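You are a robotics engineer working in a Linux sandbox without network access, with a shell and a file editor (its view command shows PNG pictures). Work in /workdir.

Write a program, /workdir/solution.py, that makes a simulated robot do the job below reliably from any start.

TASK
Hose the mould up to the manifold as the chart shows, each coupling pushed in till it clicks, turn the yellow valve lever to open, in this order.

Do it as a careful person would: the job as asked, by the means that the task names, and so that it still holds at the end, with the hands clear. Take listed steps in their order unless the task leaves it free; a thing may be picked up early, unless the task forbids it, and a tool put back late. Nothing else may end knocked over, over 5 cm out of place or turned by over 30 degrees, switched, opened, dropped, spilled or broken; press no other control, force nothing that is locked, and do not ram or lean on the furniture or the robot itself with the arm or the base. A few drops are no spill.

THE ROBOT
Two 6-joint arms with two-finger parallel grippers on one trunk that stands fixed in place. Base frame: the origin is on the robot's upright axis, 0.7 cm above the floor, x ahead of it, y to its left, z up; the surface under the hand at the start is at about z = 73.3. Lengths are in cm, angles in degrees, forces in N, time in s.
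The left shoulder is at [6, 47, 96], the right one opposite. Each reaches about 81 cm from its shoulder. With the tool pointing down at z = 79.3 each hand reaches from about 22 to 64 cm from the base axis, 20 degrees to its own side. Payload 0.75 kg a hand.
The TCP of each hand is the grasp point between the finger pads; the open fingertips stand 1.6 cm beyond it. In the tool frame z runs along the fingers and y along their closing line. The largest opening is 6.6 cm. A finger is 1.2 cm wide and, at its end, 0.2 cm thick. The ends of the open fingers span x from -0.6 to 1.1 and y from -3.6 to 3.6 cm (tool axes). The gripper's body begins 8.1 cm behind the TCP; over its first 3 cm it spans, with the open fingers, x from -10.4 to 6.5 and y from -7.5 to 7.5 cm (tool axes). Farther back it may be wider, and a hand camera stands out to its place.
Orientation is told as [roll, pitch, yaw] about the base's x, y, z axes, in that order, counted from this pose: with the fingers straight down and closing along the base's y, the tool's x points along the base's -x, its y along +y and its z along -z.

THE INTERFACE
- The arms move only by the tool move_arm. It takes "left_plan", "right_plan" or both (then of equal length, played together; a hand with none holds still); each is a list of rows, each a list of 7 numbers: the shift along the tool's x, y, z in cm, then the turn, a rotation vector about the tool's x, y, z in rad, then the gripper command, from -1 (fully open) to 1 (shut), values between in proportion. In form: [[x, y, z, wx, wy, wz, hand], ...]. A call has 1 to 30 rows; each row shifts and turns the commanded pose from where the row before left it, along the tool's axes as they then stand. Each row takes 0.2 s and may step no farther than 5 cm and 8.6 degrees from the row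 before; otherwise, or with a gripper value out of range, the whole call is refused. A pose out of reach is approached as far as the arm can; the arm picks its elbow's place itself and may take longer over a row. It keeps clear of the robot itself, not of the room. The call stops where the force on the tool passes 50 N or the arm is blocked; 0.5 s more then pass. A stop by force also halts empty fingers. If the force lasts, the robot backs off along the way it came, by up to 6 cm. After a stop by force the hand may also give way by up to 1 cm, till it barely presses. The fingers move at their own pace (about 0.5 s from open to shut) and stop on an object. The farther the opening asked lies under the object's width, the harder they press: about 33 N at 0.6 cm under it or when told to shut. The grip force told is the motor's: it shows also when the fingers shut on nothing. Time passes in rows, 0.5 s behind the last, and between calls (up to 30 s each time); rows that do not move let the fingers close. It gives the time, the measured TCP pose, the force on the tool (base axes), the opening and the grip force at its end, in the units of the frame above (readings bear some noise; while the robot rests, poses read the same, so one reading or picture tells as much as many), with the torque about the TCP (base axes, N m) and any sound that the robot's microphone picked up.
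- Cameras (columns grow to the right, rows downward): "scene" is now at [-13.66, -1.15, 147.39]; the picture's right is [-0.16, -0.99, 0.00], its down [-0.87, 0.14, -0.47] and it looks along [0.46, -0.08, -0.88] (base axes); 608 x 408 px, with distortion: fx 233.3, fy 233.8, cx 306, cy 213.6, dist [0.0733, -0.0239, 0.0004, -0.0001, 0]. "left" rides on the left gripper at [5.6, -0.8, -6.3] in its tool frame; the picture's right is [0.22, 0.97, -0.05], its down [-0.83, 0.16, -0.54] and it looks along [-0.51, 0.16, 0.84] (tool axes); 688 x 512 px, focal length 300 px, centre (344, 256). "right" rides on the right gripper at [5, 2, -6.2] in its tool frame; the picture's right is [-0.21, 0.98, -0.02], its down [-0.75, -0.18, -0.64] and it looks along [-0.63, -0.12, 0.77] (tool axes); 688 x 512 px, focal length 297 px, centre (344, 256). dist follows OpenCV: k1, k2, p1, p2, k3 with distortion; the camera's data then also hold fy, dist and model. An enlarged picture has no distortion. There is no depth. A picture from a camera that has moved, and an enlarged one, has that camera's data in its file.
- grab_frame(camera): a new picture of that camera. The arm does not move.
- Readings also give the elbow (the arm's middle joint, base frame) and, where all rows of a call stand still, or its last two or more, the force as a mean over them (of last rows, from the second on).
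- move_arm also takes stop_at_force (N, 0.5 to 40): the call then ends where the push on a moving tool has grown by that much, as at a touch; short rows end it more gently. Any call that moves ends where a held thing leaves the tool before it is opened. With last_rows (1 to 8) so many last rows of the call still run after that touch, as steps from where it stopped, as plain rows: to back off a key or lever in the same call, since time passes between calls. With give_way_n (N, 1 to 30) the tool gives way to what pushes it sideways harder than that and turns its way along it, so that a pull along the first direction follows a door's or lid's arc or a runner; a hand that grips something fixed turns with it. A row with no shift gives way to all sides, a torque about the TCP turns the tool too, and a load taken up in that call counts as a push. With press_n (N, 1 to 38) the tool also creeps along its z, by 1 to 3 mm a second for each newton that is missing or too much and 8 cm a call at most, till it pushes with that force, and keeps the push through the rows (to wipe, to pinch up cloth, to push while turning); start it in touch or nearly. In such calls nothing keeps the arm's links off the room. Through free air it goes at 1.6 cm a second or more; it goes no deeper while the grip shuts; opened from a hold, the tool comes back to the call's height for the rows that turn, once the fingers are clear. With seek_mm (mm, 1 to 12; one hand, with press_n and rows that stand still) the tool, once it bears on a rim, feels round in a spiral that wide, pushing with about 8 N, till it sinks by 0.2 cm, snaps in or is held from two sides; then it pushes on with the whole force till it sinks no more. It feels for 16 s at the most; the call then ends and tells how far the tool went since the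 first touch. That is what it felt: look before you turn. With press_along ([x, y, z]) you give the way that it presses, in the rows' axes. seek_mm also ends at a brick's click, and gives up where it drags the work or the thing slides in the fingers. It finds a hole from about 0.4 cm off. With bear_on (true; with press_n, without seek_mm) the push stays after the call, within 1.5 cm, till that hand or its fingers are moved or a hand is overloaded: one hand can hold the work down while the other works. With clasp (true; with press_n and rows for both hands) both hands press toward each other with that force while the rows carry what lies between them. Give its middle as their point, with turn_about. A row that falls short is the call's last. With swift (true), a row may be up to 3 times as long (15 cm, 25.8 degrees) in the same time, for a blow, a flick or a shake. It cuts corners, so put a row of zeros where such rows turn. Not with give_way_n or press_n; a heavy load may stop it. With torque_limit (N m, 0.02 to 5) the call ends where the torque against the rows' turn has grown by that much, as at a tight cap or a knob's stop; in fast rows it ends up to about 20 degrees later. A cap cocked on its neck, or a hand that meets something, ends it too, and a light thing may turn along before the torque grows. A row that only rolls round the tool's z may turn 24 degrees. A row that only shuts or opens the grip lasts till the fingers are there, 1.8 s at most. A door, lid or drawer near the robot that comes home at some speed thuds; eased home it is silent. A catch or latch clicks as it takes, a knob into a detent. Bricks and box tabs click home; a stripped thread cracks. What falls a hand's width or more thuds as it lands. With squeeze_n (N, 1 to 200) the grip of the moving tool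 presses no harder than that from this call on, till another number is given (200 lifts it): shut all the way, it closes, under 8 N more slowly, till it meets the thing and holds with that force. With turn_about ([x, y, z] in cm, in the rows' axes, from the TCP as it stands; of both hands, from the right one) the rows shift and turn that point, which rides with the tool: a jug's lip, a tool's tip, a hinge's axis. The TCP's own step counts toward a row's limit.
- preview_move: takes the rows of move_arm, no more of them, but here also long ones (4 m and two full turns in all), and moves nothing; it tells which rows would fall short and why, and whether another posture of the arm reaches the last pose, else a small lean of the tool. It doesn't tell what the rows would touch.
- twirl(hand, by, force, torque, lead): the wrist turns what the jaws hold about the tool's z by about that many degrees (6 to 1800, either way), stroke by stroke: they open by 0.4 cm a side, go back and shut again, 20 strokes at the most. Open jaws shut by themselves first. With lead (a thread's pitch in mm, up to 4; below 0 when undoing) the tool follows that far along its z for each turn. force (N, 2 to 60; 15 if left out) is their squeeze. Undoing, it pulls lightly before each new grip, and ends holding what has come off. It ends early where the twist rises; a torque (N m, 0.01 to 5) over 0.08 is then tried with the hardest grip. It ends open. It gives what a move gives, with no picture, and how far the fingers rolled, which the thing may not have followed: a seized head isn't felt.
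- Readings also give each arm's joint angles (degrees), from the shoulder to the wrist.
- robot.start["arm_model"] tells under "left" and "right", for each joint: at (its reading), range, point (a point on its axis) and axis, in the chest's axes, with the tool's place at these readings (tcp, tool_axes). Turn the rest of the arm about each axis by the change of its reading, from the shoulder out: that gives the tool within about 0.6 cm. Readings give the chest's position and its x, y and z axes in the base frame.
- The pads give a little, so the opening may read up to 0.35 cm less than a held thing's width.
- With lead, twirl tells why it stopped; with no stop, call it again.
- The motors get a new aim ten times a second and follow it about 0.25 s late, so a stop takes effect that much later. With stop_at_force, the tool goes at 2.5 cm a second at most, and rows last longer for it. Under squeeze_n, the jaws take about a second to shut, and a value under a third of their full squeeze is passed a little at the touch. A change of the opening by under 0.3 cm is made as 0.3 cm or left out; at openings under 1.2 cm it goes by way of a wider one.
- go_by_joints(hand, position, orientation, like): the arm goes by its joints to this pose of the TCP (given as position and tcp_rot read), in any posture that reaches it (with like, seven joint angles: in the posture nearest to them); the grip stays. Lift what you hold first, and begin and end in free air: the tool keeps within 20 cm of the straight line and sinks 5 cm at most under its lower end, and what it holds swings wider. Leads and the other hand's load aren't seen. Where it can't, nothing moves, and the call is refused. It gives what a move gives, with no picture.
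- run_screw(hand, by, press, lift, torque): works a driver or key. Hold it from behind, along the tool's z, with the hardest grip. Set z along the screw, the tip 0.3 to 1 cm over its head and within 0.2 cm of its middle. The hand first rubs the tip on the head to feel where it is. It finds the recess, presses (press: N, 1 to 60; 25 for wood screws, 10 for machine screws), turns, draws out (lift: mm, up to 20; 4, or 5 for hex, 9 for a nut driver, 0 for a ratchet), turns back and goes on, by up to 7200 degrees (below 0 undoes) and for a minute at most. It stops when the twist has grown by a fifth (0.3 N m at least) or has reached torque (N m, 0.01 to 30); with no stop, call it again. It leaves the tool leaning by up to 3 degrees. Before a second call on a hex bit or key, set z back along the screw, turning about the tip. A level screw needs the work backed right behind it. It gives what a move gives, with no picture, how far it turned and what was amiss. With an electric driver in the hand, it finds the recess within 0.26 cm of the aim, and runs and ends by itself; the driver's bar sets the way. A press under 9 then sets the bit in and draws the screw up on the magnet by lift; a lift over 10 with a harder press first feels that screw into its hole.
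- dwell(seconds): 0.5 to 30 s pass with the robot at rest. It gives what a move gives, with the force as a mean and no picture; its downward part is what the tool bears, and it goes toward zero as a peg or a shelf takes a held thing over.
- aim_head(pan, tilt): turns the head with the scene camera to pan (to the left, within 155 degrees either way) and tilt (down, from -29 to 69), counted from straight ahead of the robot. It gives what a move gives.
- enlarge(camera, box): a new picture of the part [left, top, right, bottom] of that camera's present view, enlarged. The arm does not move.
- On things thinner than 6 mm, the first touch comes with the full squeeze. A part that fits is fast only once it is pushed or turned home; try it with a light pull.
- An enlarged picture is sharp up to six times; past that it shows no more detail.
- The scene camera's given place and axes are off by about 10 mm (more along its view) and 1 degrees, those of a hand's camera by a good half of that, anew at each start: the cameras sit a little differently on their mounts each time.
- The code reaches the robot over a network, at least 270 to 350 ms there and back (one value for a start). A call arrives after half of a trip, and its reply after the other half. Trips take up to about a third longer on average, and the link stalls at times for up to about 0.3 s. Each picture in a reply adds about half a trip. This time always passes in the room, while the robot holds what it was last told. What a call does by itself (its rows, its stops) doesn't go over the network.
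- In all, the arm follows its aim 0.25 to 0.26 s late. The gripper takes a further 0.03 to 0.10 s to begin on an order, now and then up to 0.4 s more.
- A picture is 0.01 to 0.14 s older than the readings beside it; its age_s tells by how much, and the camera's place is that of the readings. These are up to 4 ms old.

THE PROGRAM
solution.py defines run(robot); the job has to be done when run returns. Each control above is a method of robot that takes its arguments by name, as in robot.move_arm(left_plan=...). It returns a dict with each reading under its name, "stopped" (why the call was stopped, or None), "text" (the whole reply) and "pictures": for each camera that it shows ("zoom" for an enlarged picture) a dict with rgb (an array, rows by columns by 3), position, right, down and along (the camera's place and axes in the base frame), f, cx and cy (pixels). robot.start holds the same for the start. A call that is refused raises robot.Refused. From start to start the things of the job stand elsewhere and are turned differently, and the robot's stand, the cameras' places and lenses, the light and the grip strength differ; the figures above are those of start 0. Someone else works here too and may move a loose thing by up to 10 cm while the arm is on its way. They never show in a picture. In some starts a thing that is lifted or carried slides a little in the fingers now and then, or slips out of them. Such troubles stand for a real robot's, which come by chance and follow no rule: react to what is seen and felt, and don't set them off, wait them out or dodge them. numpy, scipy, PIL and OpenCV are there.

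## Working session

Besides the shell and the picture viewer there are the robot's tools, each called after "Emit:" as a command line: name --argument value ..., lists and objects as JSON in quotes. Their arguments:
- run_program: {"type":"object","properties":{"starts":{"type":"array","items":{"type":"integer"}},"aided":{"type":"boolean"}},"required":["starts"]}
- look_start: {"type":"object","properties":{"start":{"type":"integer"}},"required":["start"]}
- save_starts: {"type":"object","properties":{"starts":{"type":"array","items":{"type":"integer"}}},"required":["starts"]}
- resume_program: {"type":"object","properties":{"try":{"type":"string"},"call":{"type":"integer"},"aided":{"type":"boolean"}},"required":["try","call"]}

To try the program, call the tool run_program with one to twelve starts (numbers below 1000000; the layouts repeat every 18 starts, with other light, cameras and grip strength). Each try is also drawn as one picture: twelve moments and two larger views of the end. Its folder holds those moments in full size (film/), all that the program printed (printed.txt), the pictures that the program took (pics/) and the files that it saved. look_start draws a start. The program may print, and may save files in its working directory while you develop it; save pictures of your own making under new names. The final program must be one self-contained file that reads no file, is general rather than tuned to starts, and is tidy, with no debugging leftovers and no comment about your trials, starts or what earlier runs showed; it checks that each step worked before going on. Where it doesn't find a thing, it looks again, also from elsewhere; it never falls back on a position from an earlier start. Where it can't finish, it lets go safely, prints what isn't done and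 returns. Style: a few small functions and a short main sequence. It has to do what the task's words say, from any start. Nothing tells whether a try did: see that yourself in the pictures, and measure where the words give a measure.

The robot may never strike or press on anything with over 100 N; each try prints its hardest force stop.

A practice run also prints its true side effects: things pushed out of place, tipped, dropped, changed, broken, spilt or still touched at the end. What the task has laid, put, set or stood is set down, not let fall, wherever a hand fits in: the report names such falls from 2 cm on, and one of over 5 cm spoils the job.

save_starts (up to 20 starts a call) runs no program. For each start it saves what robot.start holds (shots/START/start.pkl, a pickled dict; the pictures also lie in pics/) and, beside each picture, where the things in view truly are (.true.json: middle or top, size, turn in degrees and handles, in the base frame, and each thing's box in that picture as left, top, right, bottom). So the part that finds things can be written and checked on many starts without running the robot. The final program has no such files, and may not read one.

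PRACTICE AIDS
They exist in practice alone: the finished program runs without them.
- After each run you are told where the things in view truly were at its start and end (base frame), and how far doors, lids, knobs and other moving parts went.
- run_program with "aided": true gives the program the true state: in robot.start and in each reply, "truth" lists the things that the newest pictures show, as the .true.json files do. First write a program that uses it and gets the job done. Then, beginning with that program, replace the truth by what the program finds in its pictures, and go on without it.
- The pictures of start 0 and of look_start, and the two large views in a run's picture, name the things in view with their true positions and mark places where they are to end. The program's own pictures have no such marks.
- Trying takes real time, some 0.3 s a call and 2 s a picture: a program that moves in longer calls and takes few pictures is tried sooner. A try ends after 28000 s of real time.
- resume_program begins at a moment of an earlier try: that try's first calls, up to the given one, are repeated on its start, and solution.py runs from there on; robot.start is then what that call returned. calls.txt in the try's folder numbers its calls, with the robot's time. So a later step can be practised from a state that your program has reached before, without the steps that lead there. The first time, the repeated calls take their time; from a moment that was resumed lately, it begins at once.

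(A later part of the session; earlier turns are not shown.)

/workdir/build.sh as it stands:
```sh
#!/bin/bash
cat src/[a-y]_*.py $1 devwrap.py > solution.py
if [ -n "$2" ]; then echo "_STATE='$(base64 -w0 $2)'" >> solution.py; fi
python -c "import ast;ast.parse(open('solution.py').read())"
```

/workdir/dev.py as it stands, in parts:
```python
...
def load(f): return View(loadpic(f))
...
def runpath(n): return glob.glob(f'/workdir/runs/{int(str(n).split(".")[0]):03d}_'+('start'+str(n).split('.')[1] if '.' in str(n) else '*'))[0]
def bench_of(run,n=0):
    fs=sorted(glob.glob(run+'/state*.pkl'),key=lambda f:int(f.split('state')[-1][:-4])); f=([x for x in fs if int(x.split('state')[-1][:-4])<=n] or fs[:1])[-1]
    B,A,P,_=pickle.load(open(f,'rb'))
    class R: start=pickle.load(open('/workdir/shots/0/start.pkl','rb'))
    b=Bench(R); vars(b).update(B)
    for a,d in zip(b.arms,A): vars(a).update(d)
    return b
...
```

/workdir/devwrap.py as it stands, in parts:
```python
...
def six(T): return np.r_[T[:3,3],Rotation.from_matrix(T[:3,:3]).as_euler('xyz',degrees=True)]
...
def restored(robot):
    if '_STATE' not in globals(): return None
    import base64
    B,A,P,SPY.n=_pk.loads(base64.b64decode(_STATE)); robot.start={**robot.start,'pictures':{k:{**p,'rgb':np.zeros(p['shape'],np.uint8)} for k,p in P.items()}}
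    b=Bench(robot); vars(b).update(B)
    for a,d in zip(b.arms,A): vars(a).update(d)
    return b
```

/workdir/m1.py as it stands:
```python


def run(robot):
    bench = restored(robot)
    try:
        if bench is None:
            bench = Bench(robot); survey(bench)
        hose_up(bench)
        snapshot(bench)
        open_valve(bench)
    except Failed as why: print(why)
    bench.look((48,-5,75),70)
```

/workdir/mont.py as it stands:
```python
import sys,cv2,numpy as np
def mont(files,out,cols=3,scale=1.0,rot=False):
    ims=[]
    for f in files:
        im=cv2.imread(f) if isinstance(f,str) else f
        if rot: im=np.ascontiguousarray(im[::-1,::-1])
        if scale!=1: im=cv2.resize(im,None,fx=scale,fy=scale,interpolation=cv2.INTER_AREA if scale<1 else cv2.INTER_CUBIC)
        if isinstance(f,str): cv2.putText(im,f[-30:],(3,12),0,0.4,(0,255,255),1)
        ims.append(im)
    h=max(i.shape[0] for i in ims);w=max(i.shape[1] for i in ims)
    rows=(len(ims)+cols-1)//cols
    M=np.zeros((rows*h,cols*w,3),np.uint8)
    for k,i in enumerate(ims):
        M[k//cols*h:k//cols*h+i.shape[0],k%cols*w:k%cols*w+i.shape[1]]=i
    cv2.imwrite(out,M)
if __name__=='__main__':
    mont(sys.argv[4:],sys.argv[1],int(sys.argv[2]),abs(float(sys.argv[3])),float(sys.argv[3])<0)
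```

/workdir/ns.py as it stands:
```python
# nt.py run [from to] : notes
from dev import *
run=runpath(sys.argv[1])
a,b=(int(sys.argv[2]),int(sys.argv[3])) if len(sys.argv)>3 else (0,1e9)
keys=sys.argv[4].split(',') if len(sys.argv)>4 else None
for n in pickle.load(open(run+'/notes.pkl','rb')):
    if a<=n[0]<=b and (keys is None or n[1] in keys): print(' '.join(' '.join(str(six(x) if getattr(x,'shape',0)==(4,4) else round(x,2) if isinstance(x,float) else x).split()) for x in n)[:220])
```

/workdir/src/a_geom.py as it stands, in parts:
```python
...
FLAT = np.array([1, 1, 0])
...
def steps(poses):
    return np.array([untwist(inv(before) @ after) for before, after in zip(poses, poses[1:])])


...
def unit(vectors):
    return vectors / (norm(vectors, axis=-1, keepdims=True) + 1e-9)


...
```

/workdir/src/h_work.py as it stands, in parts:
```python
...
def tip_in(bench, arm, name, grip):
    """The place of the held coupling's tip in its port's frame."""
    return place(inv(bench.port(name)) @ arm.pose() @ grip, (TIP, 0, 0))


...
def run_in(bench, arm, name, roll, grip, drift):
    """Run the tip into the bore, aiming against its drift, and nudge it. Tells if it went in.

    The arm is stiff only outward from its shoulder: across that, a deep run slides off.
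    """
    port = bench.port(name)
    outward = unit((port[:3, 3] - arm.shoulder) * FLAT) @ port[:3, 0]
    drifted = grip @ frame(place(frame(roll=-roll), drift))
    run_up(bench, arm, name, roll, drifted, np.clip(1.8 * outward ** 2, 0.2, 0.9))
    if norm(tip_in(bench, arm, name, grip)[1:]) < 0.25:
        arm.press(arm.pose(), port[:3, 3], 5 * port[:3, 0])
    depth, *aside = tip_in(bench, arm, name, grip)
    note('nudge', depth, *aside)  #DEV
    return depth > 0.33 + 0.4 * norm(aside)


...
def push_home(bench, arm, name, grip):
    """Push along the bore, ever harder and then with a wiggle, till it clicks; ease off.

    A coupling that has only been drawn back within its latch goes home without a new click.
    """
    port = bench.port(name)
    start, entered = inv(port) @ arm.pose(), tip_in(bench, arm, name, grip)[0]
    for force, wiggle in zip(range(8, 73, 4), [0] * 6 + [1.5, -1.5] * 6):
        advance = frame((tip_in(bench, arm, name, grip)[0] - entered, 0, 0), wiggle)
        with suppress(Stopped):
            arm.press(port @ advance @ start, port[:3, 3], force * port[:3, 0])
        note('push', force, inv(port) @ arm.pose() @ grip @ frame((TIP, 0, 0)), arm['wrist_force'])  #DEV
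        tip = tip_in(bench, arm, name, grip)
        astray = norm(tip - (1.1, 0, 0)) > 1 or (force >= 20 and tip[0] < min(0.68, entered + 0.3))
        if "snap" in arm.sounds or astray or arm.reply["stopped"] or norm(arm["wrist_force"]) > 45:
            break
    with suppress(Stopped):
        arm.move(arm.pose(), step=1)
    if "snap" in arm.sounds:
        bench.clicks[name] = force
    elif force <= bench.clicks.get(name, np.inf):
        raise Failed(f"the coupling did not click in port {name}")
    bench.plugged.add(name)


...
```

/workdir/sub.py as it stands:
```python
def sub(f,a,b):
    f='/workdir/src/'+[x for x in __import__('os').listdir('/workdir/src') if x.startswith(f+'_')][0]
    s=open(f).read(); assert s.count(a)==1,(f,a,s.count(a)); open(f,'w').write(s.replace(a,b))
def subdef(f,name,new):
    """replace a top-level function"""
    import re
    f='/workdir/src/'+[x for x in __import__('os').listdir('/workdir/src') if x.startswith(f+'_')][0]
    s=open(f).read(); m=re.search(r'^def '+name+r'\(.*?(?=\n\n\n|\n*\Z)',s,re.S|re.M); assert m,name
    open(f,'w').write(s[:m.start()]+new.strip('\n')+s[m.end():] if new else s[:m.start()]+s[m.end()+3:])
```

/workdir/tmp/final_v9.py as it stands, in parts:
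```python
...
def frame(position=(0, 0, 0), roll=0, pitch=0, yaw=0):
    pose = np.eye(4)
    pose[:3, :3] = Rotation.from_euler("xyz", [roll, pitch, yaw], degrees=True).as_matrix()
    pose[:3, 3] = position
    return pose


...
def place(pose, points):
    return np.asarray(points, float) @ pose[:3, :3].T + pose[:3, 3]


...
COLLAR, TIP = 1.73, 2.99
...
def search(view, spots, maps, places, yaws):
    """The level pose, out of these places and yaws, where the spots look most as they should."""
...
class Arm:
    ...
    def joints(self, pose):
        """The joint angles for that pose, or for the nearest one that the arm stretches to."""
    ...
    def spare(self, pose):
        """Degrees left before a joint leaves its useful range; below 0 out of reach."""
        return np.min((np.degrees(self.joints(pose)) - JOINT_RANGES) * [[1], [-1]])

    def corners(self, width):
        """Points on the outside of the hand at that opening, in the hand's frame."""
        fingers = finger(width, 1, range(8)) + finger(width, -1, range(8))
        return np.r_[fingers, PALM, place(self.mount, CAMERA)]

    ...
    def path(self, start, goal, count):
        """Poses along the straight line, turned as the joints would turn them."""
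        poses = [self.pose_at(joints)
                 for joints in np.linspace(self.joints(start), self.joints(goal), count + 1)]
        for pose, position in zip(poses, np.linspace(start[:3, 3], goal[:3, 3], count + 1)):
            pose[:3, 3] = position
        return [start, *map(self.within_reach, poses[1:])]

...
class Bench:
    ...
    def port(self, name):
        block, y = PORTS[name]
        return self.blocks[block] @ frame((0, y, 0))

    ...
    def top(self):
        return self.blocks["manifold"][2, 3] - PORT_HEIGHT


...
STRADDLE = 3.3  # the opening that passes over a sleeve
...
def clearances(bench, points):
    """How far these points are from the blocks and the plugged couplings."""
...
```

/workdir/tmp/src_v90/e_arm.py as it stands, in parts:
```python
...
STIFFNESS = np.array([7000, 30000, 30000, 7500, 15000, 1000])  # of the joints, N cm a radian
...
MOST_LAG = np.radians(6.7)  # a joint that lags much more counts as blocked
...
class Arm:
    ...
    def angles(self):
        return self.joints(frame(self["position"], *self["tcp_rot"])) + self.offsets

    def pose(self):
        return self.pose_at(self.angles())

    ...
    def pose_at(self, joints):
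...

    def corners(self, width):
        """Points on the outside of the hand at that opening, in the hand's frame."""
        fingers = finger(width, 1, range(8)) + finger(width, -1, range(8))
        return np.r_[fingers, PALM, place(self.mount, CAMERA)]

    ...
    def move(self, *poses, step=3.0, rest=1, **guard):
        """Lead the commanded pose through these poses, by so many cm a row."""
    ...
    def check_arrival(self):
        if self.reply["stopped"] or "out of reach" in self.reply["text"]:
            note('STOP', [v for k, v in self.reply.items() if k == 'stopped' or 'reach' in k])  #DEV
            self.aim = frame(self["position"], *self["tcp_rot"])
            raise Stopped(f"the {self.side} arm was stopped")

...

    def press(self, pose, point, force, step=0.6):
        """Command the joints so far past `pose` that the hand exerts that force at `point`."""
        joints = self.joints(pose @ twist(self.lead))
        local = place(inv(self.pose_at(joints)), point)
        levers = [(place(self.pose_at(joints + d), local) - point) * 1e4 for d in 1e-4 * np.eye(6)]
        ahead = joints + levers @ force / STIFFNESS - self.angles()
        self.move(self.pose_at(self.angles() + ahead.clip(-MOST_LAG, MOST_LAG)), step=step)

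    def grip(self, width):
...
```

```bash
cd /workdir && python ns.py 102.656 50 260 PLAN,nudge,push,FAILED,heard,STOP,SHIFT | cut -c1-110 | sed 's/np.float64//' | head -120
```

```text
52 PLAN blue 1 right 1.0 [-0.4 0. -0.85 0. 16. 0. ] (False, np.False_, np.False_, (35.455431249056))
75 nudge 0.68 0.09 -0.08
76 push 8 [ 0.75 0.13 -0.03 51.14 -1.46 1.49] [1.6, 17.5, -7.8]
77 push 12 [ 0.77 0.14 -0.01 50.87 -2.13 2.18] [4.0, 20.3, -9.4]
78 push 16 [ 0.78 0.14 0. 50.49 -2.88 2.65] [5.0, 22.2, -9.0]
79 push 20 [ 0.78 0.09 0.01 50.02 -3.61 3.12] [-6.5, 9.1, -6.9]
80 push 24 [ 0.8 0.08 0.05 50.21 -3.85 2.93] [1.7, 18.6, -9.1]
81 push 28 [ 0.85 0.03 0.14 49.68 -4.97 3.29] [-11.1, 4.5, -4.7]
82 push 32 [ 0.88 0.08 0.14 51.18 -5.56 3.47] [5.0, 24.5, -8.3]
83 push 36 [ 0.97 -0.15 0.3 49.31 -3.55 1.18] [-20.5, -6.6, -0.9]
84 push 40 [ 1.03 -0.05 0.25 50.43 -5.11 2.98] [10.3, 26.4, -7.8]
85 push 44 [ 1.08 -0.15 0.3 48.59 -4.34 1.92] [-19.0, -5.1, -0.9]
86 push 48 [ 1.15 -0.11 0.32 49.96 -5.32 3.03] [11.5, 29.2, -9.4]
87 push 52 [ 1.2 -0.2 0.44 47.98 -5.66 2.9 ] [-16.8, -3.2, -2.0]
88 push 56 [ 1.25 -0.14 0.44 49.4 -6.45 3.6 ] [9.6, 26.6, -7.5]
89 push 60 [ 1.4 -0.28 0.57 47.34 -6.87 3.15] [-22.6, -6.8, 0.6]
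90 push 64 [ 1.4 -0.29 0.63 49.11 -6.59 2.96] [14.3, 35.9, -4.5]
91 push 68 [ 1.41 -0.3 0.61 47.22 -7.56 3.35] [-22.6, -7.4, 0.8]
92 push 72 [ 1.38 -0.34 0.69 48.61 -8.02 3.75] [16.4, 37.2, -6.5]
94 FAILED the coupling did not click in port 1
110 push 8 [ 0.72 0.25 -0.13 -0.31 -1.06 3.52] [-17.7, -7.3, 7.8]
111 push 12 [ 0.74 0.28 -0.12 -0.37 -1.25 3.72] [-11.0, 6.1, 3.4]
112 push 16 [ 0.75 0.29 -0.12 -0.39 -1.35 3.72] [-15.8, 1.2, 6.0]
113 push 20 [ 0.76 0.28 -0.13 -0.59 -1.72 3.9 ] [-13.9, 2.0, 3.9]
114 push 24 [ 0.77 0.26 -0.09 -0.47 -2.25 3.72] [-6.4, 9.8, 1.9]
115 push 28 [ 0.76 0.26 -0.1 -0.64 -2.42 4. ] [-9.7, 6.0, 3.4]
116 push 32 [ 0.8 0.28 -0.09 0.32 -3.15 3.75] [-4.3, 14.7, 3.7]
117 push 36 [ 0.79 0.16 -0.04 -1.42 -2.23 3.27] [-14.7, 0.8, 5.4]
118 push 40 [ 0.85 0.2 -0.06 0.11 -2.69 3.51] [3.5, 22.2, 1.8]
119 push 44 [ 0.84 0.07 -0.01 -1.91 -2.53 3.3 ] [-11.9, 2.5, 3.9]
120 push 48 [ 0.89 0.1 0.01 0.11 -2.78 3.31] [8.4, 26.2, -0.1]
121 push 52 [ 0.89 -0. 0.09 -1.81 -2.65 3.12] [-7.9, 5.1, 2.5]
122 push 56 [ 0.91 0.02 0.1 -0.34 -3.39 3.25] [5.8, 24.0, 1.0]
123 push 60 [ 0.91 -0.01 0.1 -2.19 -3.39 3.17] [-10.3, 3.3, 4.7]
124 push 64 [ 0.94 -0.03 0.16 -0.22 -3.83 3.28] [15.9, 31.8, 0.7]
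125 push 68 [ 1.01 -0.07 0.18 -2.19 -3.48 2.87] [-7.8, 5.2, 2.7]
126 push 72 [ 1.03 -0.09 0.23 -0.54 -4.37 3.04] [10.2, 27.0, 0.1]
127 FAILED the coupling did not click in port 1
143 push 8 [ 0.94 0.34 -0.19 -0.15 1.73 6.02] [-16.1, -5.8, 6.5]
144 push 12 [ 0.97 0.39 -0.18 0.18 1.65 5.86] [-12.6, 4.4, 4.2]
145 push 16 [ 0.98 0.38 -0.17 -0.17 1.22 6.23] [-13.7, 1.6, 4.5]
146 push 20 [ 0.99 0.38 -0.18 -0.11 0.9 6.13] [-14.0, 2.7, 6.4]
147 push 24 [ 0.99 0.36 -0.16 -0.56 0.48 6.48] [-13.7, 1.6, 5.0]
148 push 28 [ 1. 0.36 -0.14 -0.41 0.04 6.3 ] [-8.8, 5.8, 4.5]
149 push 32 [ 1.02 0.4 -0.17 0.81 -0.55 6.26] [-2.5, 17.0, 1.0]
150 push 36 [ 1.02 0.29 -0.15 -1.02 0.4 5.07] [-17.3, -1.9, 5.6]
151 push 40 [ 1.13 0.32 -0.13 0.69 0.11 5.22] [5.6, 21.9, 0.8]
152 push 44 [ 1.14 0.21 -0.12 -1.27 0.67 4.73] [-13.9, 1.2, 4.9]
153 push 48 [ 1.19 0.27 -0.13 0.25 0.11 5.16] [2.0, 20.2, 2.3]
154 push 52 [ 1.19 0.17 -0.05 -1.42 0.5 4.82] [-9.5, 3.8, 3.7]
155 push 56 [ 1.24 0.17 -0.04 0.22 0.33 4.75] [10.3, 26.6, 1.0]
156 push 60 [ 1.25 0.09 -0. -1.58 0.64 4.49] [-8.3, 5.2, 3.5]
157 push 64 [ 1.27 0.1 -0. 0.19 0.55 4.34] [12.2, 31.6, 0.0]
158 push 68 [ 1.28 0.09 0.03 -1.96 0.22 4.02] [-10.3, 2.8, 5.0]
159 push 72 [1.31 0.06 0.02 0.01 0.18 4.21] [14.5, 31.9, 1.7]
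160 FAILED the coupling did not click in port 1
184 push 8 [ 0.52 0.42 -0.26 0.49 5.26 9.45] [-7.8, 9.4, 4.2]
185 push 12 [ 0.52 0.41 -0.26 0.47 5.16 9.45] [-12.8, 2.8, 5.0]
186 push 16 [ 0.52 0.4 -0.25 0.16 4.72 9.4 ] [-15.5, 1.7, 5.7]
187 push 20 [ 0.53 0.41 -0.26 0.07 4.85 9.39] [-11.3, 7.0, 3.6]
188 FAILED the coupling did not click in port 1
204 push 8 [ 1.29 0.3 -0.17 -0.13 -0.47 2.22] [-16.9, -5.7, 6.7]
205 push 12 [ 1.32 0.33 -0.16 0.13 -0.74 2.26] [-12.0, 4.5, 3.7]
206 push 16 [ 1.31 0.33 -0.16 -0.28 -1.06 2.51] [-17.7, -2.6, 5.8]
207 push 20 [ 1.33 0.33 -0.16 -0.11 -1.3 2.43] [-13.9, 2.8, 5.0]
208 push 24 [ 1.34 0.34 -0.13 -0.08 -1.62 2.54] [-7.9, 8.3, 4.4]
209 push 28 [ 1.34 0.34 -0.12 -0.43 -2.15 2.91] [-8.5, 7.4, 2.5]
210 push 32 [ 1.37 0.36 -0.1 0.87 -2.75 2.7 ] [0.1, 20.2, 0.6]
211 push 36 [ 1.41 0.24 -0.09 -0.94 -1.81 1.8 ] [-14.4, -0.4, 3.8]
212 push 40 [ 1.42 0.26 -0.07 0.77 -2.41 2.17] [8.0, 25.8, -0.3]
213 push 44 [ 1.46 0.17 -0.01 -1.03 -1.79 1.58] [-12.5, 1.5, 4.7]
214 push 48 [ 1.51 0.23 -0.01 0.66 -2.99 1.85] [5.4, 22.9, 0.6]
215 push 52 [ 1.54 0.1 -0. -1.52 -2.18 1.2 ] [-10.2, 3.3, 2.4]
216 push 56 [ 1.57 0.15 0.03 0.46 -2.94 1.83] [11.8, 27.4, 0.0]
217 push 60 [ 1.64 0.06 0.1 -1.63 -2.67 1.3 ] [-11.3, 2.5, 4.8]
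218 push 64 [ 1.68 0.1 0.12 0.15 -3.8 1.9 ] [11.6, 27.9, -0.1]
219 push 68 [ 1.71 0.02 0.16 -2.03 -3.5 1.35] [-9.5, 4.9, 3.8]
220 push 72 [ 1.76 0.01 0.19 -0.13 -3.72 1.45] [15.7, 33.9, -0.2]
221 FAILED the coupling did not click in port 1
244 FAILED the blue coupling was not gripped
260 push 8 [ 0.74 0.38 -0.24 0.1 3.61 7.72] [-15.6, -4.1, 7.6]
```

View /workdir/runs/102_start656/film.png

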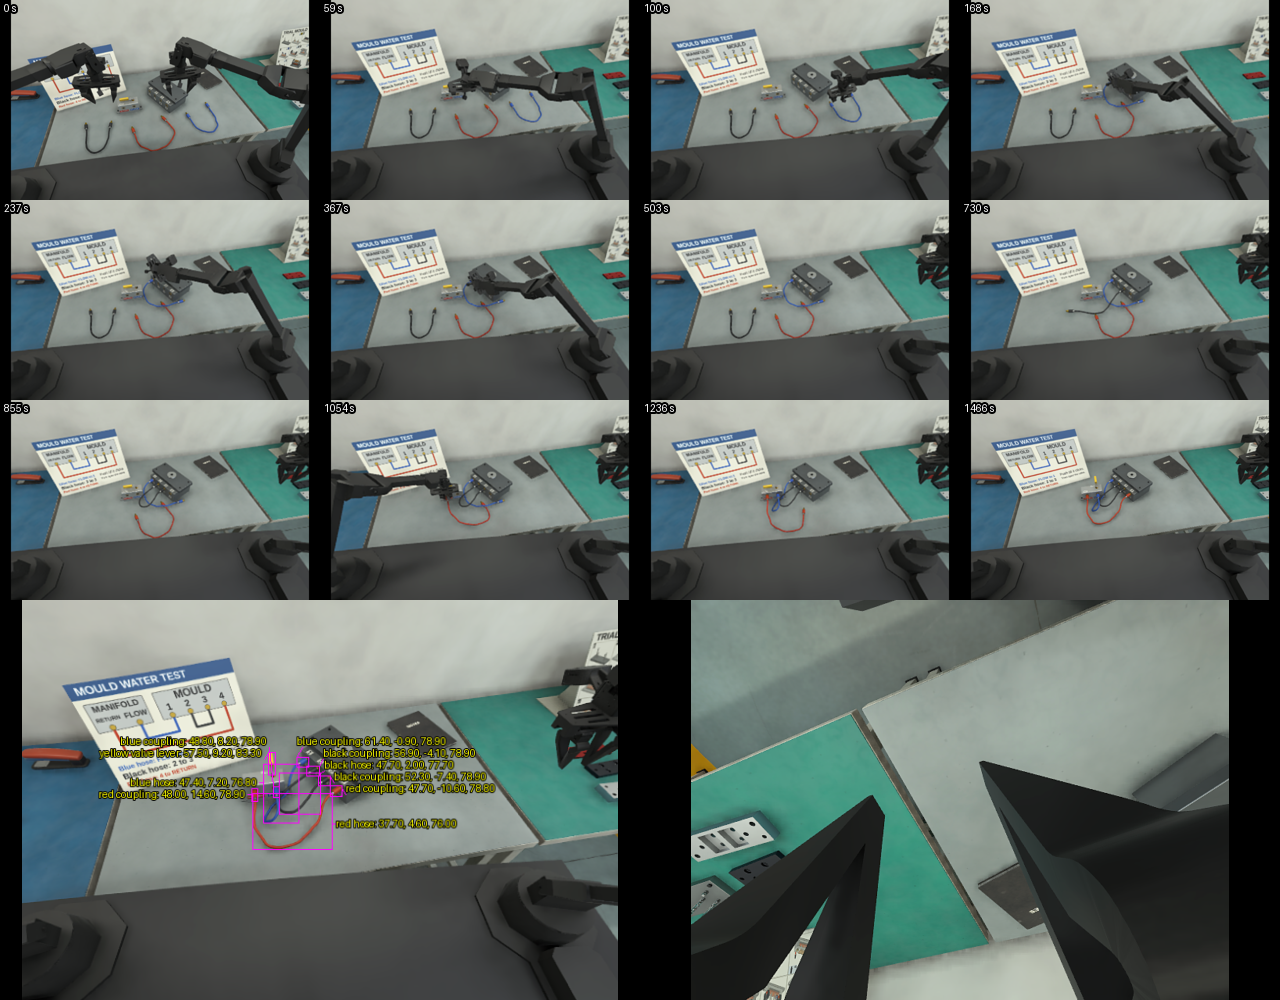

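```bash
cd /workdir && grep -l press_n *.py runs/*/solution.py 2>/dev/null | head; cat > solution.py <<'EOF'
import numpy as np
from scipy.spatial.transform import Rotation
open('/workdir/sub.py').close() if False else None
def run(robot):
    r=robot.start; x=np.array([np.cos(np.radians(-54.5)),np.sin(np.radians(-54.5)),0]); p0=np.array(r['right_position'])
    for f,n in ((12,10),(20,15),(28,15),(35,15)):
        R=Rotation.from_euler('xyz',r['right_tcp_rot'],degrees=True).as_matrix()*[-1,1,-1]
        r=robot.move_arm(right_plan=[[0,0,0,0,0,0,1]]*n,press_n=f,press_along=[float(v) for v in R.T@x])
        print(f,r['time'],np.round(np.array(r['right_position'])-p0,2),r['right_wrist_force'],round(x@r['right_wrist_force'],1),r['stopped'],r.get('heard'),[(k,v) for k,v in r.items() if 'press' in k])
    raise SystemExit('test only')
EOF
```

```text
e6.py
m4.py
m5.py
runs/008_start3/solution.py
runs/027_start11/solution.py
runs/035_start11/solution.py
runs/055_start44/solution.py
```

Emit:
resume_program --try "102_start656" --call 75 --aided true

```text
start 656: the program crashed; ended at 154 s after 4 calls; force stops 0; side effects: wt blue hose a is still touched; wt mould is still touched; picture: runs/103_start656/film.png
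truly, at the start (base frame, cm): black hose middle [31.4, 29.0, 73.9]; black coupling middle [41.9, 36.4, 74.2], turned -75.0 degrees; black coupling middle [41.4, 22.6, 74.2], turned -96.0 degrees; red hose middle [28.6, -4.4, 73.8]; red coupling middle [35.8, 9.4, 74.2], turned -73.0 degrees; red coupling middle [42.1, -9.2, 74.2], turned -57.0 degrees; blue hose middle [36.1, -35.1, 73.8]; blue coupling middle [42.6, -24.6, 74.2], turned -73.0 degrees; blue coupling middle [49.8, -39.4, 74.2], turned -80.0 degrees; yellow valve lever middle [52.5, 13.1, 83.3], turned to 0.0 degrees (shut 0.0, open 90.0); steel mould middle [59.8, -13.0, 78.6], turned -145.0 degrees
truly, at the end (base frame, cm): black hose middle [31.4, 29.0, 73.9]; black coupling middle [41.9, 36.4, 74.2], turned -75.0 degrees; black coupling middle [41.4, 22.6, 74.2], turned -96.0 degrees; red hose middle [29.5, -3.6, 73.8]; red coupling middle [35.8, 9.4, 74.2], turned -73.0 degrees; red coupling middle [44.3, -7.0, 74.2], turned -60.0 degrees; blue hose middle [47.2, -2.2, 76.4]; blue coupling middle [60.7, -0.1, 78.9], turned -139.0 degrees; blue coupling middle [45.8, -18.9, 74.3], turned -163.0 degrees; yellow valve lever middle [52.5, 13.1, 83.3], turned to 0.0 degrees (shut 0.0, open 90.0); steel mould middle [59.8, -13.0, 78.6], turned -145.0 degrees; hose chart middle [72.9, 38.8, 87.2], turned -70.0 degrees
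truly, parts that move: yellow valve lever turns from 0 (shut) to 90 (open) degrees: 0 at the start, 0 to 0 on the way, 0 at the end
12 145.8 [ 0.1  -0.16  0.08] [6.8, 23.1, -10.5] -14.9 None None []
20 147.8 [ 0.06 -0.25  0.09] [-3.8, -4.9, 1.1] 1.8 stopped in row 6 (right hand): the arm was blocked; the commanded pose is now the measured one None []
28 151.7 [-0.18  0.08  0.29] [-3.4, 16.5, -0.3] -15.4 None None []
35 153.4 [-0.17  0.11  0.42] [-0.8, -3.3, 1.1] 2.2 stopped in row 4 (right hand): the arm was blocked (hand on something outside); the commanded pose is now the measured one None []
test only
```

```bash
cd /workdir && cp tmp/final_v9.py solution.py; cat > t112.py <<'EOF'
from dev import *
import re
rows=[]
for run in sorted(glob.glob('/workdir/runs/*')):
    if int(run[14:17])<70 or not os.path.exists(run+'/notes.pkl') or not glob.glob(run+'/state*.pkl'): continue
    try: N=pickle.load(open(run+'/notes.pkl','rb')); b=bench_of(run)
    except Exception: continue
    out=[];F=[]
    for n in N:
        if n[1]=='PLAN': port=n[3]
        if n[1]=='SNAP': F=[]
        if n[1]=='push': F.append((-b.port(port)[:3,0]@n[4],n[2],n[3][0,3]))
        if n[1]=='heard' and n[2]=='snap' and F: out.append((port,round(float(F[-1][0])),F[-1][1]))
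    if out:
        rows.append([np.median([o[k] for o in out if o[0] in('RETURN','FLOW')] or [np.nan]) for k in (1,2)])
        if int(re.search(r'start(\d+)',run)[1])%18 in (8,17): print(run[14:],out)
print(np.nanpercentile(rows,[0,10,25,50,75,90,100],axis=0).T)
b=bench_of(runpath('102.656')); a=b.arms[0]
for name,pl in ('1',''),('3','1'),('2','13'),('4',['1','2','3','FLOW','RETURN']):
  b.plugged=set(pl)
  for gx in (-.4,0.4,1.3):
    R=[]
    for tilt,roll in product(range(20,61,2),range(-40,61,5)):
        g=frame((-.4,0,-.85),pitch=tilt)@frame((gx+.4,0,0)); sp=[];cl=[]
        for d in (.7,TIP-COLLAR):
            p=b.port(name)@frame((d-TIP,0,0),roll)@inv(g); pts=place(p,a.corners(STRADDLE))
            sp.append(a.spare(p)); cl.append(min(clearances(b,pts).min(),pts[:,2].min()-b.top()))
        R.append((tilt,roll,min(sp),min(cl),*np.degrees(a.joints(p))[1:3]))
    R=np.array(R); print(name,gx,*R[np.argsort(-np.minimum(R[:,2]/5,R[:,3]-.2))[:3]].round(1))
EOF
python t112.py
```

```text
070_start143 [('2', 19, 20)]
078_start323 [('3', 20, 16), ('2', 19, 28), ('RETURN', 26, 20), ('FLOW', 25, 24), ('1', 18, 20), ('4', 18, 16)]
078_start341 [('3', 22, 28), ('2', 12, 32), ('RETURN', 25, 16), ('FLOW', 21, 20), ('1', 23, 28), ('4', 19, 16)]
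082_start413 [('3', 22, 16), ('2', 21, 24), ('RETURN', 24, 20), ('FLOW', 26, 28), ('1', 13, 24), ('4', 18, 16)]
082_start431 [('3', 19, 16), ('2', 20, 28), ('RETURN', 24, 20), ('FLOW', 20, 20), ('1', 21, 24), ('4', 23, 16)]
083_start467 [('3', 21, 28), ('2', 20, 20), ('RETURN', 25, 24), ('FLOW', 25, 24), ('1', 19, 24), ('4', 21, 20)]
091_start557 [('3', 23, 20), ('2', 19, 28), ('RETURN', 26, 16), ('FLOW', 23, 20), ('1', 18, 24), ('4', 21, 20)]
102_start656 [('1', 16, 32), ('3', 9, 12), ('2', 15, 24), ('RETURN', 17, 12), ('FLOW', 20, 12), ('4', 14, 20)]
[[17.  20.5 23.  25.5 27.  29.5 37. ]
 [10.  14.  16.  18.  20.  22.  26. ]]
1 -0.4 [ 20.  -10.   -1.    1.1  79.4  17. ] [20.  -5.  -1.   1.1 79.2 17. ] [24.   0.  -1.   1.1 79.5 17. ]
1 0.4 [38.   5.   0.2  0.  78.3 24.1] [ 20.  -10.   -1.    1.9  79.3  17. ] [22.   0.  -1.   1.7 79.2 17. ]
1 1.3 [34.   5.  -0.2  0.1 78.7 21.6] [34.  10.   1.3  0.1 77.2 25.1] [24.   0.  -1.   1.1 79.4 17. ]
3 -0.4 [38.  15.   4.4  1.  74.1 33.6] [38.   5.   4.5  1.  74.  32.7] [38.  10.   4.6  1.  73.9 33.2]
3 0.4 [40.  10.   8.1  1.8 70.4 41.3] [42.  10.   9.   1.8 69.5 44.1] [42.   0.   8.7  1.8 69.8 43.1]
3 1.3 [42.   5.  11.   2.7 67.4 48.1] [42.  15.  10.9  2.7 67.6 48.7] [42.   0.  10.9  2.4 67.6 47.5]
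2 -0.4 [38.  15.   3.   0.9 75.5 30.8] [40.  15.   4.4  0.8 74.1 34.5] [38.  10.   2.7  0.8 75.8 29.4]
2 0.4 [36.  15.   4.2  1.  74.3 32.4] [38.  15.   5.6  0.9 72.9 36. ] [36.  10.   3.9  0.8 74.6 31. ]
2 1.3 [34.  15.   5.6  1.  72.9 34.4] [32.  15.   3.9  1.1 74.6 30.3] [36.  15.   7.   0.9 71.5 38. ]
4 -0.4 [38.  10.   4.6  1.  73.9 33.3] [38.   0.   5.   1.  73.5 33.7] [38.  -5.   4.9  1.  73.6 33.6]
4 0.4 [40.   5.   8.5  1.8 70.  41.7] [40.  10.   8.1  1.8 70.4 41.4] [42.   5.   9.4  1.8 69.1 44.5]
4 1.3 [46.  20.  11.3  2.5 67.2 52.3] [48.  25.  10.9  2.6 67.6 53.8] [44.  15.  11.3  2.3 67.1 50.6]
```

```bash
cd /workdir && ls -d runs/*start44 runs/*start8 runs/*start26; grep -l swift *.py runs/*/solution.py; for r in runs/05[2-9]_start44; do echo == $r; sed -n '/^def run(robot)/,/^import pickle as _pk/p' $r/solution.py | head -24 | cut -c1-200; head -20 $r/printed.txt | cut -c1-180; done | head -120
```

```text
runs/005_start8
runs/045_start8
runs/051_start44
runs/055_start44
== runs/055_start44
def run(robot):
    bench = restored(robot)
    arm = bench.arms[1]; arm.reply = robot.start
    port = bench.port('3'); p0 = arm.pose()
    def show(tag):
        print(tag, arm.reply['time'], (arm.pose()-p0)[:3,3]@port[:3,:3], np.array(arm['wrist_force'])@port[:3,:3], arm.reply.get('heard'), arm.reply['stopped'], {k:v for k,v in arm.reply.items() if no
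    show('start')
    for f in (10, 15, 20, 25, 30):
        along = (port[:3,0] @ arm.pose()[:3,:3]) * [-1,1,-1]
        arm.reply = robot.move_arm(right_plan=[[0,0,0,0,0,0,1]]*10, press_n=f, press_along=along.tolist())
        show(f)
        if arm.reply.get('heard'): break


import pickle as _pk
def run(robot):
    global SPY
    SPY=_Spy(robot); np.set_printoptions(precision=2,suppress=True,linewidth=200)
    try: _run(SPY)
    finally:
        _pk.dump(SPY.log,open('log.pkl','wb')); _pk.dump(_notes,open('notes.pkl','wb'))
        open('notes.txt','w').write('\n'.join(' '.join(' '.join(str(six(x) if getattr(x,'shape',0)==(4,4) else round(x,2) if isinstance(x,float) else x).split()) for x in n) for n in _notes)+'\n')
_notes=[]
def six(T): return np.r_[T[:3,3],Rotation.from_matrix(T[:3,:3]).as_euler('xyz',degrees=True)]
start 177.0 [0. 0. 0.] [-17.1   15.12  -8.6 ] None None {'arm_model': {'left': {'at': [60.26, 13.5, 0.0, 72.78, -0.03, 94.64, 60.03], 'range': [[-175.0, 175.0], [-104.0, 70.0], [0.
10 179.8 [ 0.02 -0.02  0.01] [-18.67  18.94 -11.  ] None None {}
15 182.3 [ 0.01 -0.06 -0.01] [ 0.29  2.13 -1.7 ] None stopped in row 9 (right hand): the arm was blocked; the commanded pose is now the measured one {'stops so far': 1}
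20 185.1 [ 0.12 -0.06 -0.04] [-15.05  12.31   2.2 ] None None {'stops so far': 1}
25 187.3 [ 0.13 -0.07 -0.08] [ 0.9  -0.64 -1.4 ] None stopped in row 8 (right hand): the arm was blocked; the commanded pose is now the measured one {'stops so far': 2}
30 190.1 [ 0.24 -0.08 -0.06] [-13.83  11.44  -0.1 ] None None {'stops so far': 2}ls: cannot access 'runs/*start26': No such file or directory
```

```bash
cd /workdir && ls runs/102_start656/state* | tr '\n' ' ' | sed 's#runs/102_start656/##g'; cat > m20.py <<'EOF'


def run(robot):
    bench = restored(robot)
    arm = bench.arms[1]; arm.reply = robot.start; arm.jaws = 0
    port = bench.port('1'); p0 = arm.pose()
    def show(tag):
        print(tag, arm.reply['time'], (arm.pose()-p0)[:3,3]@port[:3,:3], six(inv(p0)@arm.pose())[3:], np.array(arm['wrist_force'])@port[:3,:3], arm.reply.get('heard'), arm.reply['stopped'])
    along = (port[:3,0] @ arm.pose()[:3,:3]) * [-1,1,-1]
    arm.reply = robot.move_arm(right_plan=[[*map(float,along),0,0,0,1]]*10); show('reset')
    arm.aim = frame(arm["position"], *arm["tcp_rot"])
    for f in (16, 19, 22, 25, 28, 31):
        with suppress(Stopped):
            arm.press(p0, port[:3,3], 12*port[:3,0]); show('pre')
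            joints = arm.joints(p0); local = place(inv(p0), port[:3,3])
            levers = [(place(arm.pose_at(joints + d), local) - port[:3,3]) * 1e4 for d in 1e-4 * np.eye(6)]
            far = arm.pose_at(joints + levers @ (f*port[:3,0]) / STIFFNESS - arm.offsets)
            rows = [[*map(float, row * np.tile([-1, 1, -1], 2)), 1] for row in steps([arm.aim, far, arm.aim])]
            print(norm(rows[0][:3]), np.degrees(norm(rows[0][3:6])))
            arm.reply = robot.move_arm(right_plan=rows, swift=True); show(f)
            arm.check_arrival()
        if arm.reply.get('heard'): break
    raise SystemExit('test only')
EOF
./build.sh m20.py runs/102_start656/state48.pkl
```

```text
state131.pkl state164.pkl state192.pkl state225.pkl state248.pkl state272.pkl state294.pkl state344.pkl state377.pkl state396.pkl state416.pkl state462.pkl state47.pkl state495.pkl state528.pkl state550.pkl state582.pkl state596.pkl state617.pkl state649.pkl state663.pkl state707.pkl state728.pkl state730.pkl state98.pkl base64: runs/102_start656/state48.pkl: No such file or directory
```

```bash
cd /workdir && ./build.sh m20.py runs/102_start656/state47.pkl
```

```text
(no output)
```

Emit:
resume_program --try "102_start656" --call 75 --aided true

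```text
start 656: the program crashed; ended at 151 s after 3 calls; force stops 0; side effects: wt blue hose a is still touched; picture: runs/104_start656/film.png
truly, at the start (base frame, cm): black hose middle [31.4, 29.0, 73.9]; black coupling middle [41.9, 36.4, 74.2], turned -75.0 degrees; black coupling middle [41.4, 22.6, 74.2], turned -96.0 degrees; red hose middle [28.6, -4.4, 73.8]; red coupling middle [35.8, 9.4, 74.2], turned -73.0 degrees; red coupling middle [42.1, -9.2, 74.2], turned -57.0 degrees; blue hose middle [36.1, -35.1, 73.8]; blue coupling middle [42.6, -24.6, 74.2], turned -73.0 degrees; blue coupling middle [49.8, -39.4, 74.2], turned -80.0 degrees; yellow valve lever middle [52.5, 13.1, 83.3], turned to 0.0 degrees (shut 0.0, open 90.0); steel mould middle [59.8, -13.0, 78.6], turned -145.0 degrees
truly, at the end (base frame, cm): black hose middle [31.4, 29.0, 73.9]; black coupling middle [41.9, 36.4, 74.2], turned -75.0 degrees; black coupling middle [41.4, 22.6, 74.2], turned -96.0 degrees; red hose middle [29.5, -3.6, 73.8]; red coupling middle [35.8, 9.4, 74.2], turned -73.0 degrees; red coupling middle [44.3, -7.0, 74.2], turned -60.0 degrees; blue hose middle [47.8, -2.4, 76.4]; blue coupling middle [61.5, -0.9, 78.9], turned -144.0 degrees; blue coupling middle [45.7, -18.9, 74.3], turned -163.0 degrees; yellow valve lever middle [52.5, 13.1, 83.3], turned to 0.0 degrees (shut 0.0, open 90.0); steel mould middle [59.8, -13.0, 78.6], turned -145.0 degrees; hose chart middle [72.9, 38.8, 87.2], turned -70.0 degrees
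truly, parts that move: yellow valve lever turns from 0 (shut) to 90 (open) degrees: 0 at the start, 0 to 0 on the way, 0 at the end
reset 145.3 [ 0.21 -0.12  0.01] [1.2  4.31 1.83] [ 1.68 -7.32  1.4 ] None stopped in row 8 (right hand): the arm was blocked; the commanded pose is now the measured one
pre 149.4 [0.33 0.03 0.1 ] [ 0.17  0.41 -0.81] [ -7.39 -18.54   4.5 ] None None
3.2315198655252826 3.2246465817770287
16 150.7 [0.71 0.01 0.1 ] [ 0.02 -0.36 -0.66] [ -7.53 -23.23   7.6 ] snap None
test only
```

```bash
cd /workdir && grep -c "did not click" runs/09[89]_*/printed.txt runs/100_*/printed.txt | grep -v ":0"; cat > tmp/ed.py <<'EOF'
from sub import sub,subdef
sub('e','''    def press(self, pose, point, force, step=0.6):
        """Command the joints so far past `pose` that the hand exerts that force at `point`."""
''','''    def lag(self, pose, point, force):
        """How far the joints have to lag for the hand at `pose` to exert that force at `point`."""
''')
sub('e','''        ahead = joints + levers @ force / STIFFNESS - self.angles()
        self.move(self.pose_at(self.angles() + ahead.clip(-MOST_LAG, MOST_LAG)), step=step)
''','''        return joints + levers @ force / STIFFNESS - self.angles()

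    def press(self, pose, point, force, step=0.6):
        lag = self.lag(pose, point, force).clip(-MOST_LAG, MOST_LAG)
        self.move(self.pose_at(self.angles() + lag), step=step)

    def jab(self, pose, point, force):
        """Exert for a moment a force that the joints can't keep up."""
        before = self.pose_at(self.joints(self.aim) + self.offsets)
        self.move(self.pose_at(self.angles() + self.lag(pose, point, force)), before, step=10,
                  swift=True)
''')
sub('e','''    def corners(self, width):''','''    def outward(self, pose):
        """How far that pose's x points away from the shoulder; only that way is the arm stiff."""
        return unit((pose[:3, 3] - self.shoulder) * FLAT) @ pose[:3, 0]

    def corners(self, width):''')
sub('h','''    """Run the tip into the bore, aiming against its drift, and nudge it. Tells if it went in.

    The arm is stiff only outward from its shoulder: across that, a deep run slides off.
    """
    port = bench.port(name)
    outward = unit((port[:3, 3] - arm.shoulder) * FLAT) @ port[:3, 0]
''','''    """Run the tip into the bore, aiming against its drift, and nudge it. Tells if it went in.

    Where the arm is soft, a deep run slides off.
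    """
    port = bench.port(name)
''')
sub('h','1.8 * outward ** 2','1.8 * arm.outward(port) ** 2')
sub('h','''    for force, wiggle in zip(range(8, 73, 4), [0] * 6 + [1.5, -1.5] * 6):
        advance = frame((tip_in(bench, arm, name, grip)[0] - entered, 0, 0), wiggle)
        with suppress(Stopped):
            arm.press(port @ advance @ start, port[:3, 3], force * port[:3, 0])
''','''    lasting = np.inf if arm.outward(port) > 0.2 else 12
    for force, wiggle in zip(range(8, 73, 4), [0] * 6 + [1.5, -1.5] * 6):
        pose = port @ frame((tip_in(bench, arm, name, grip)[0] - entered, 0, 0), wiggle) @ start
        with suppress(Stopped):
            arm.press(pose, port[:3, 3], min(force, lasting) * port[:3, 0])
            if force > lasting and "snap" not in arm.sounds:
                arm.jab(pose, port[:3, 3], min(force, 24) * port[:3, 0])
''')
EOF
PYTHONPATH=. python tmp/ed.py; ./build.sh m1.py
```

```text
runs/098_start638/printed.txt:8
runs/099_start656/printed.txt:9
```

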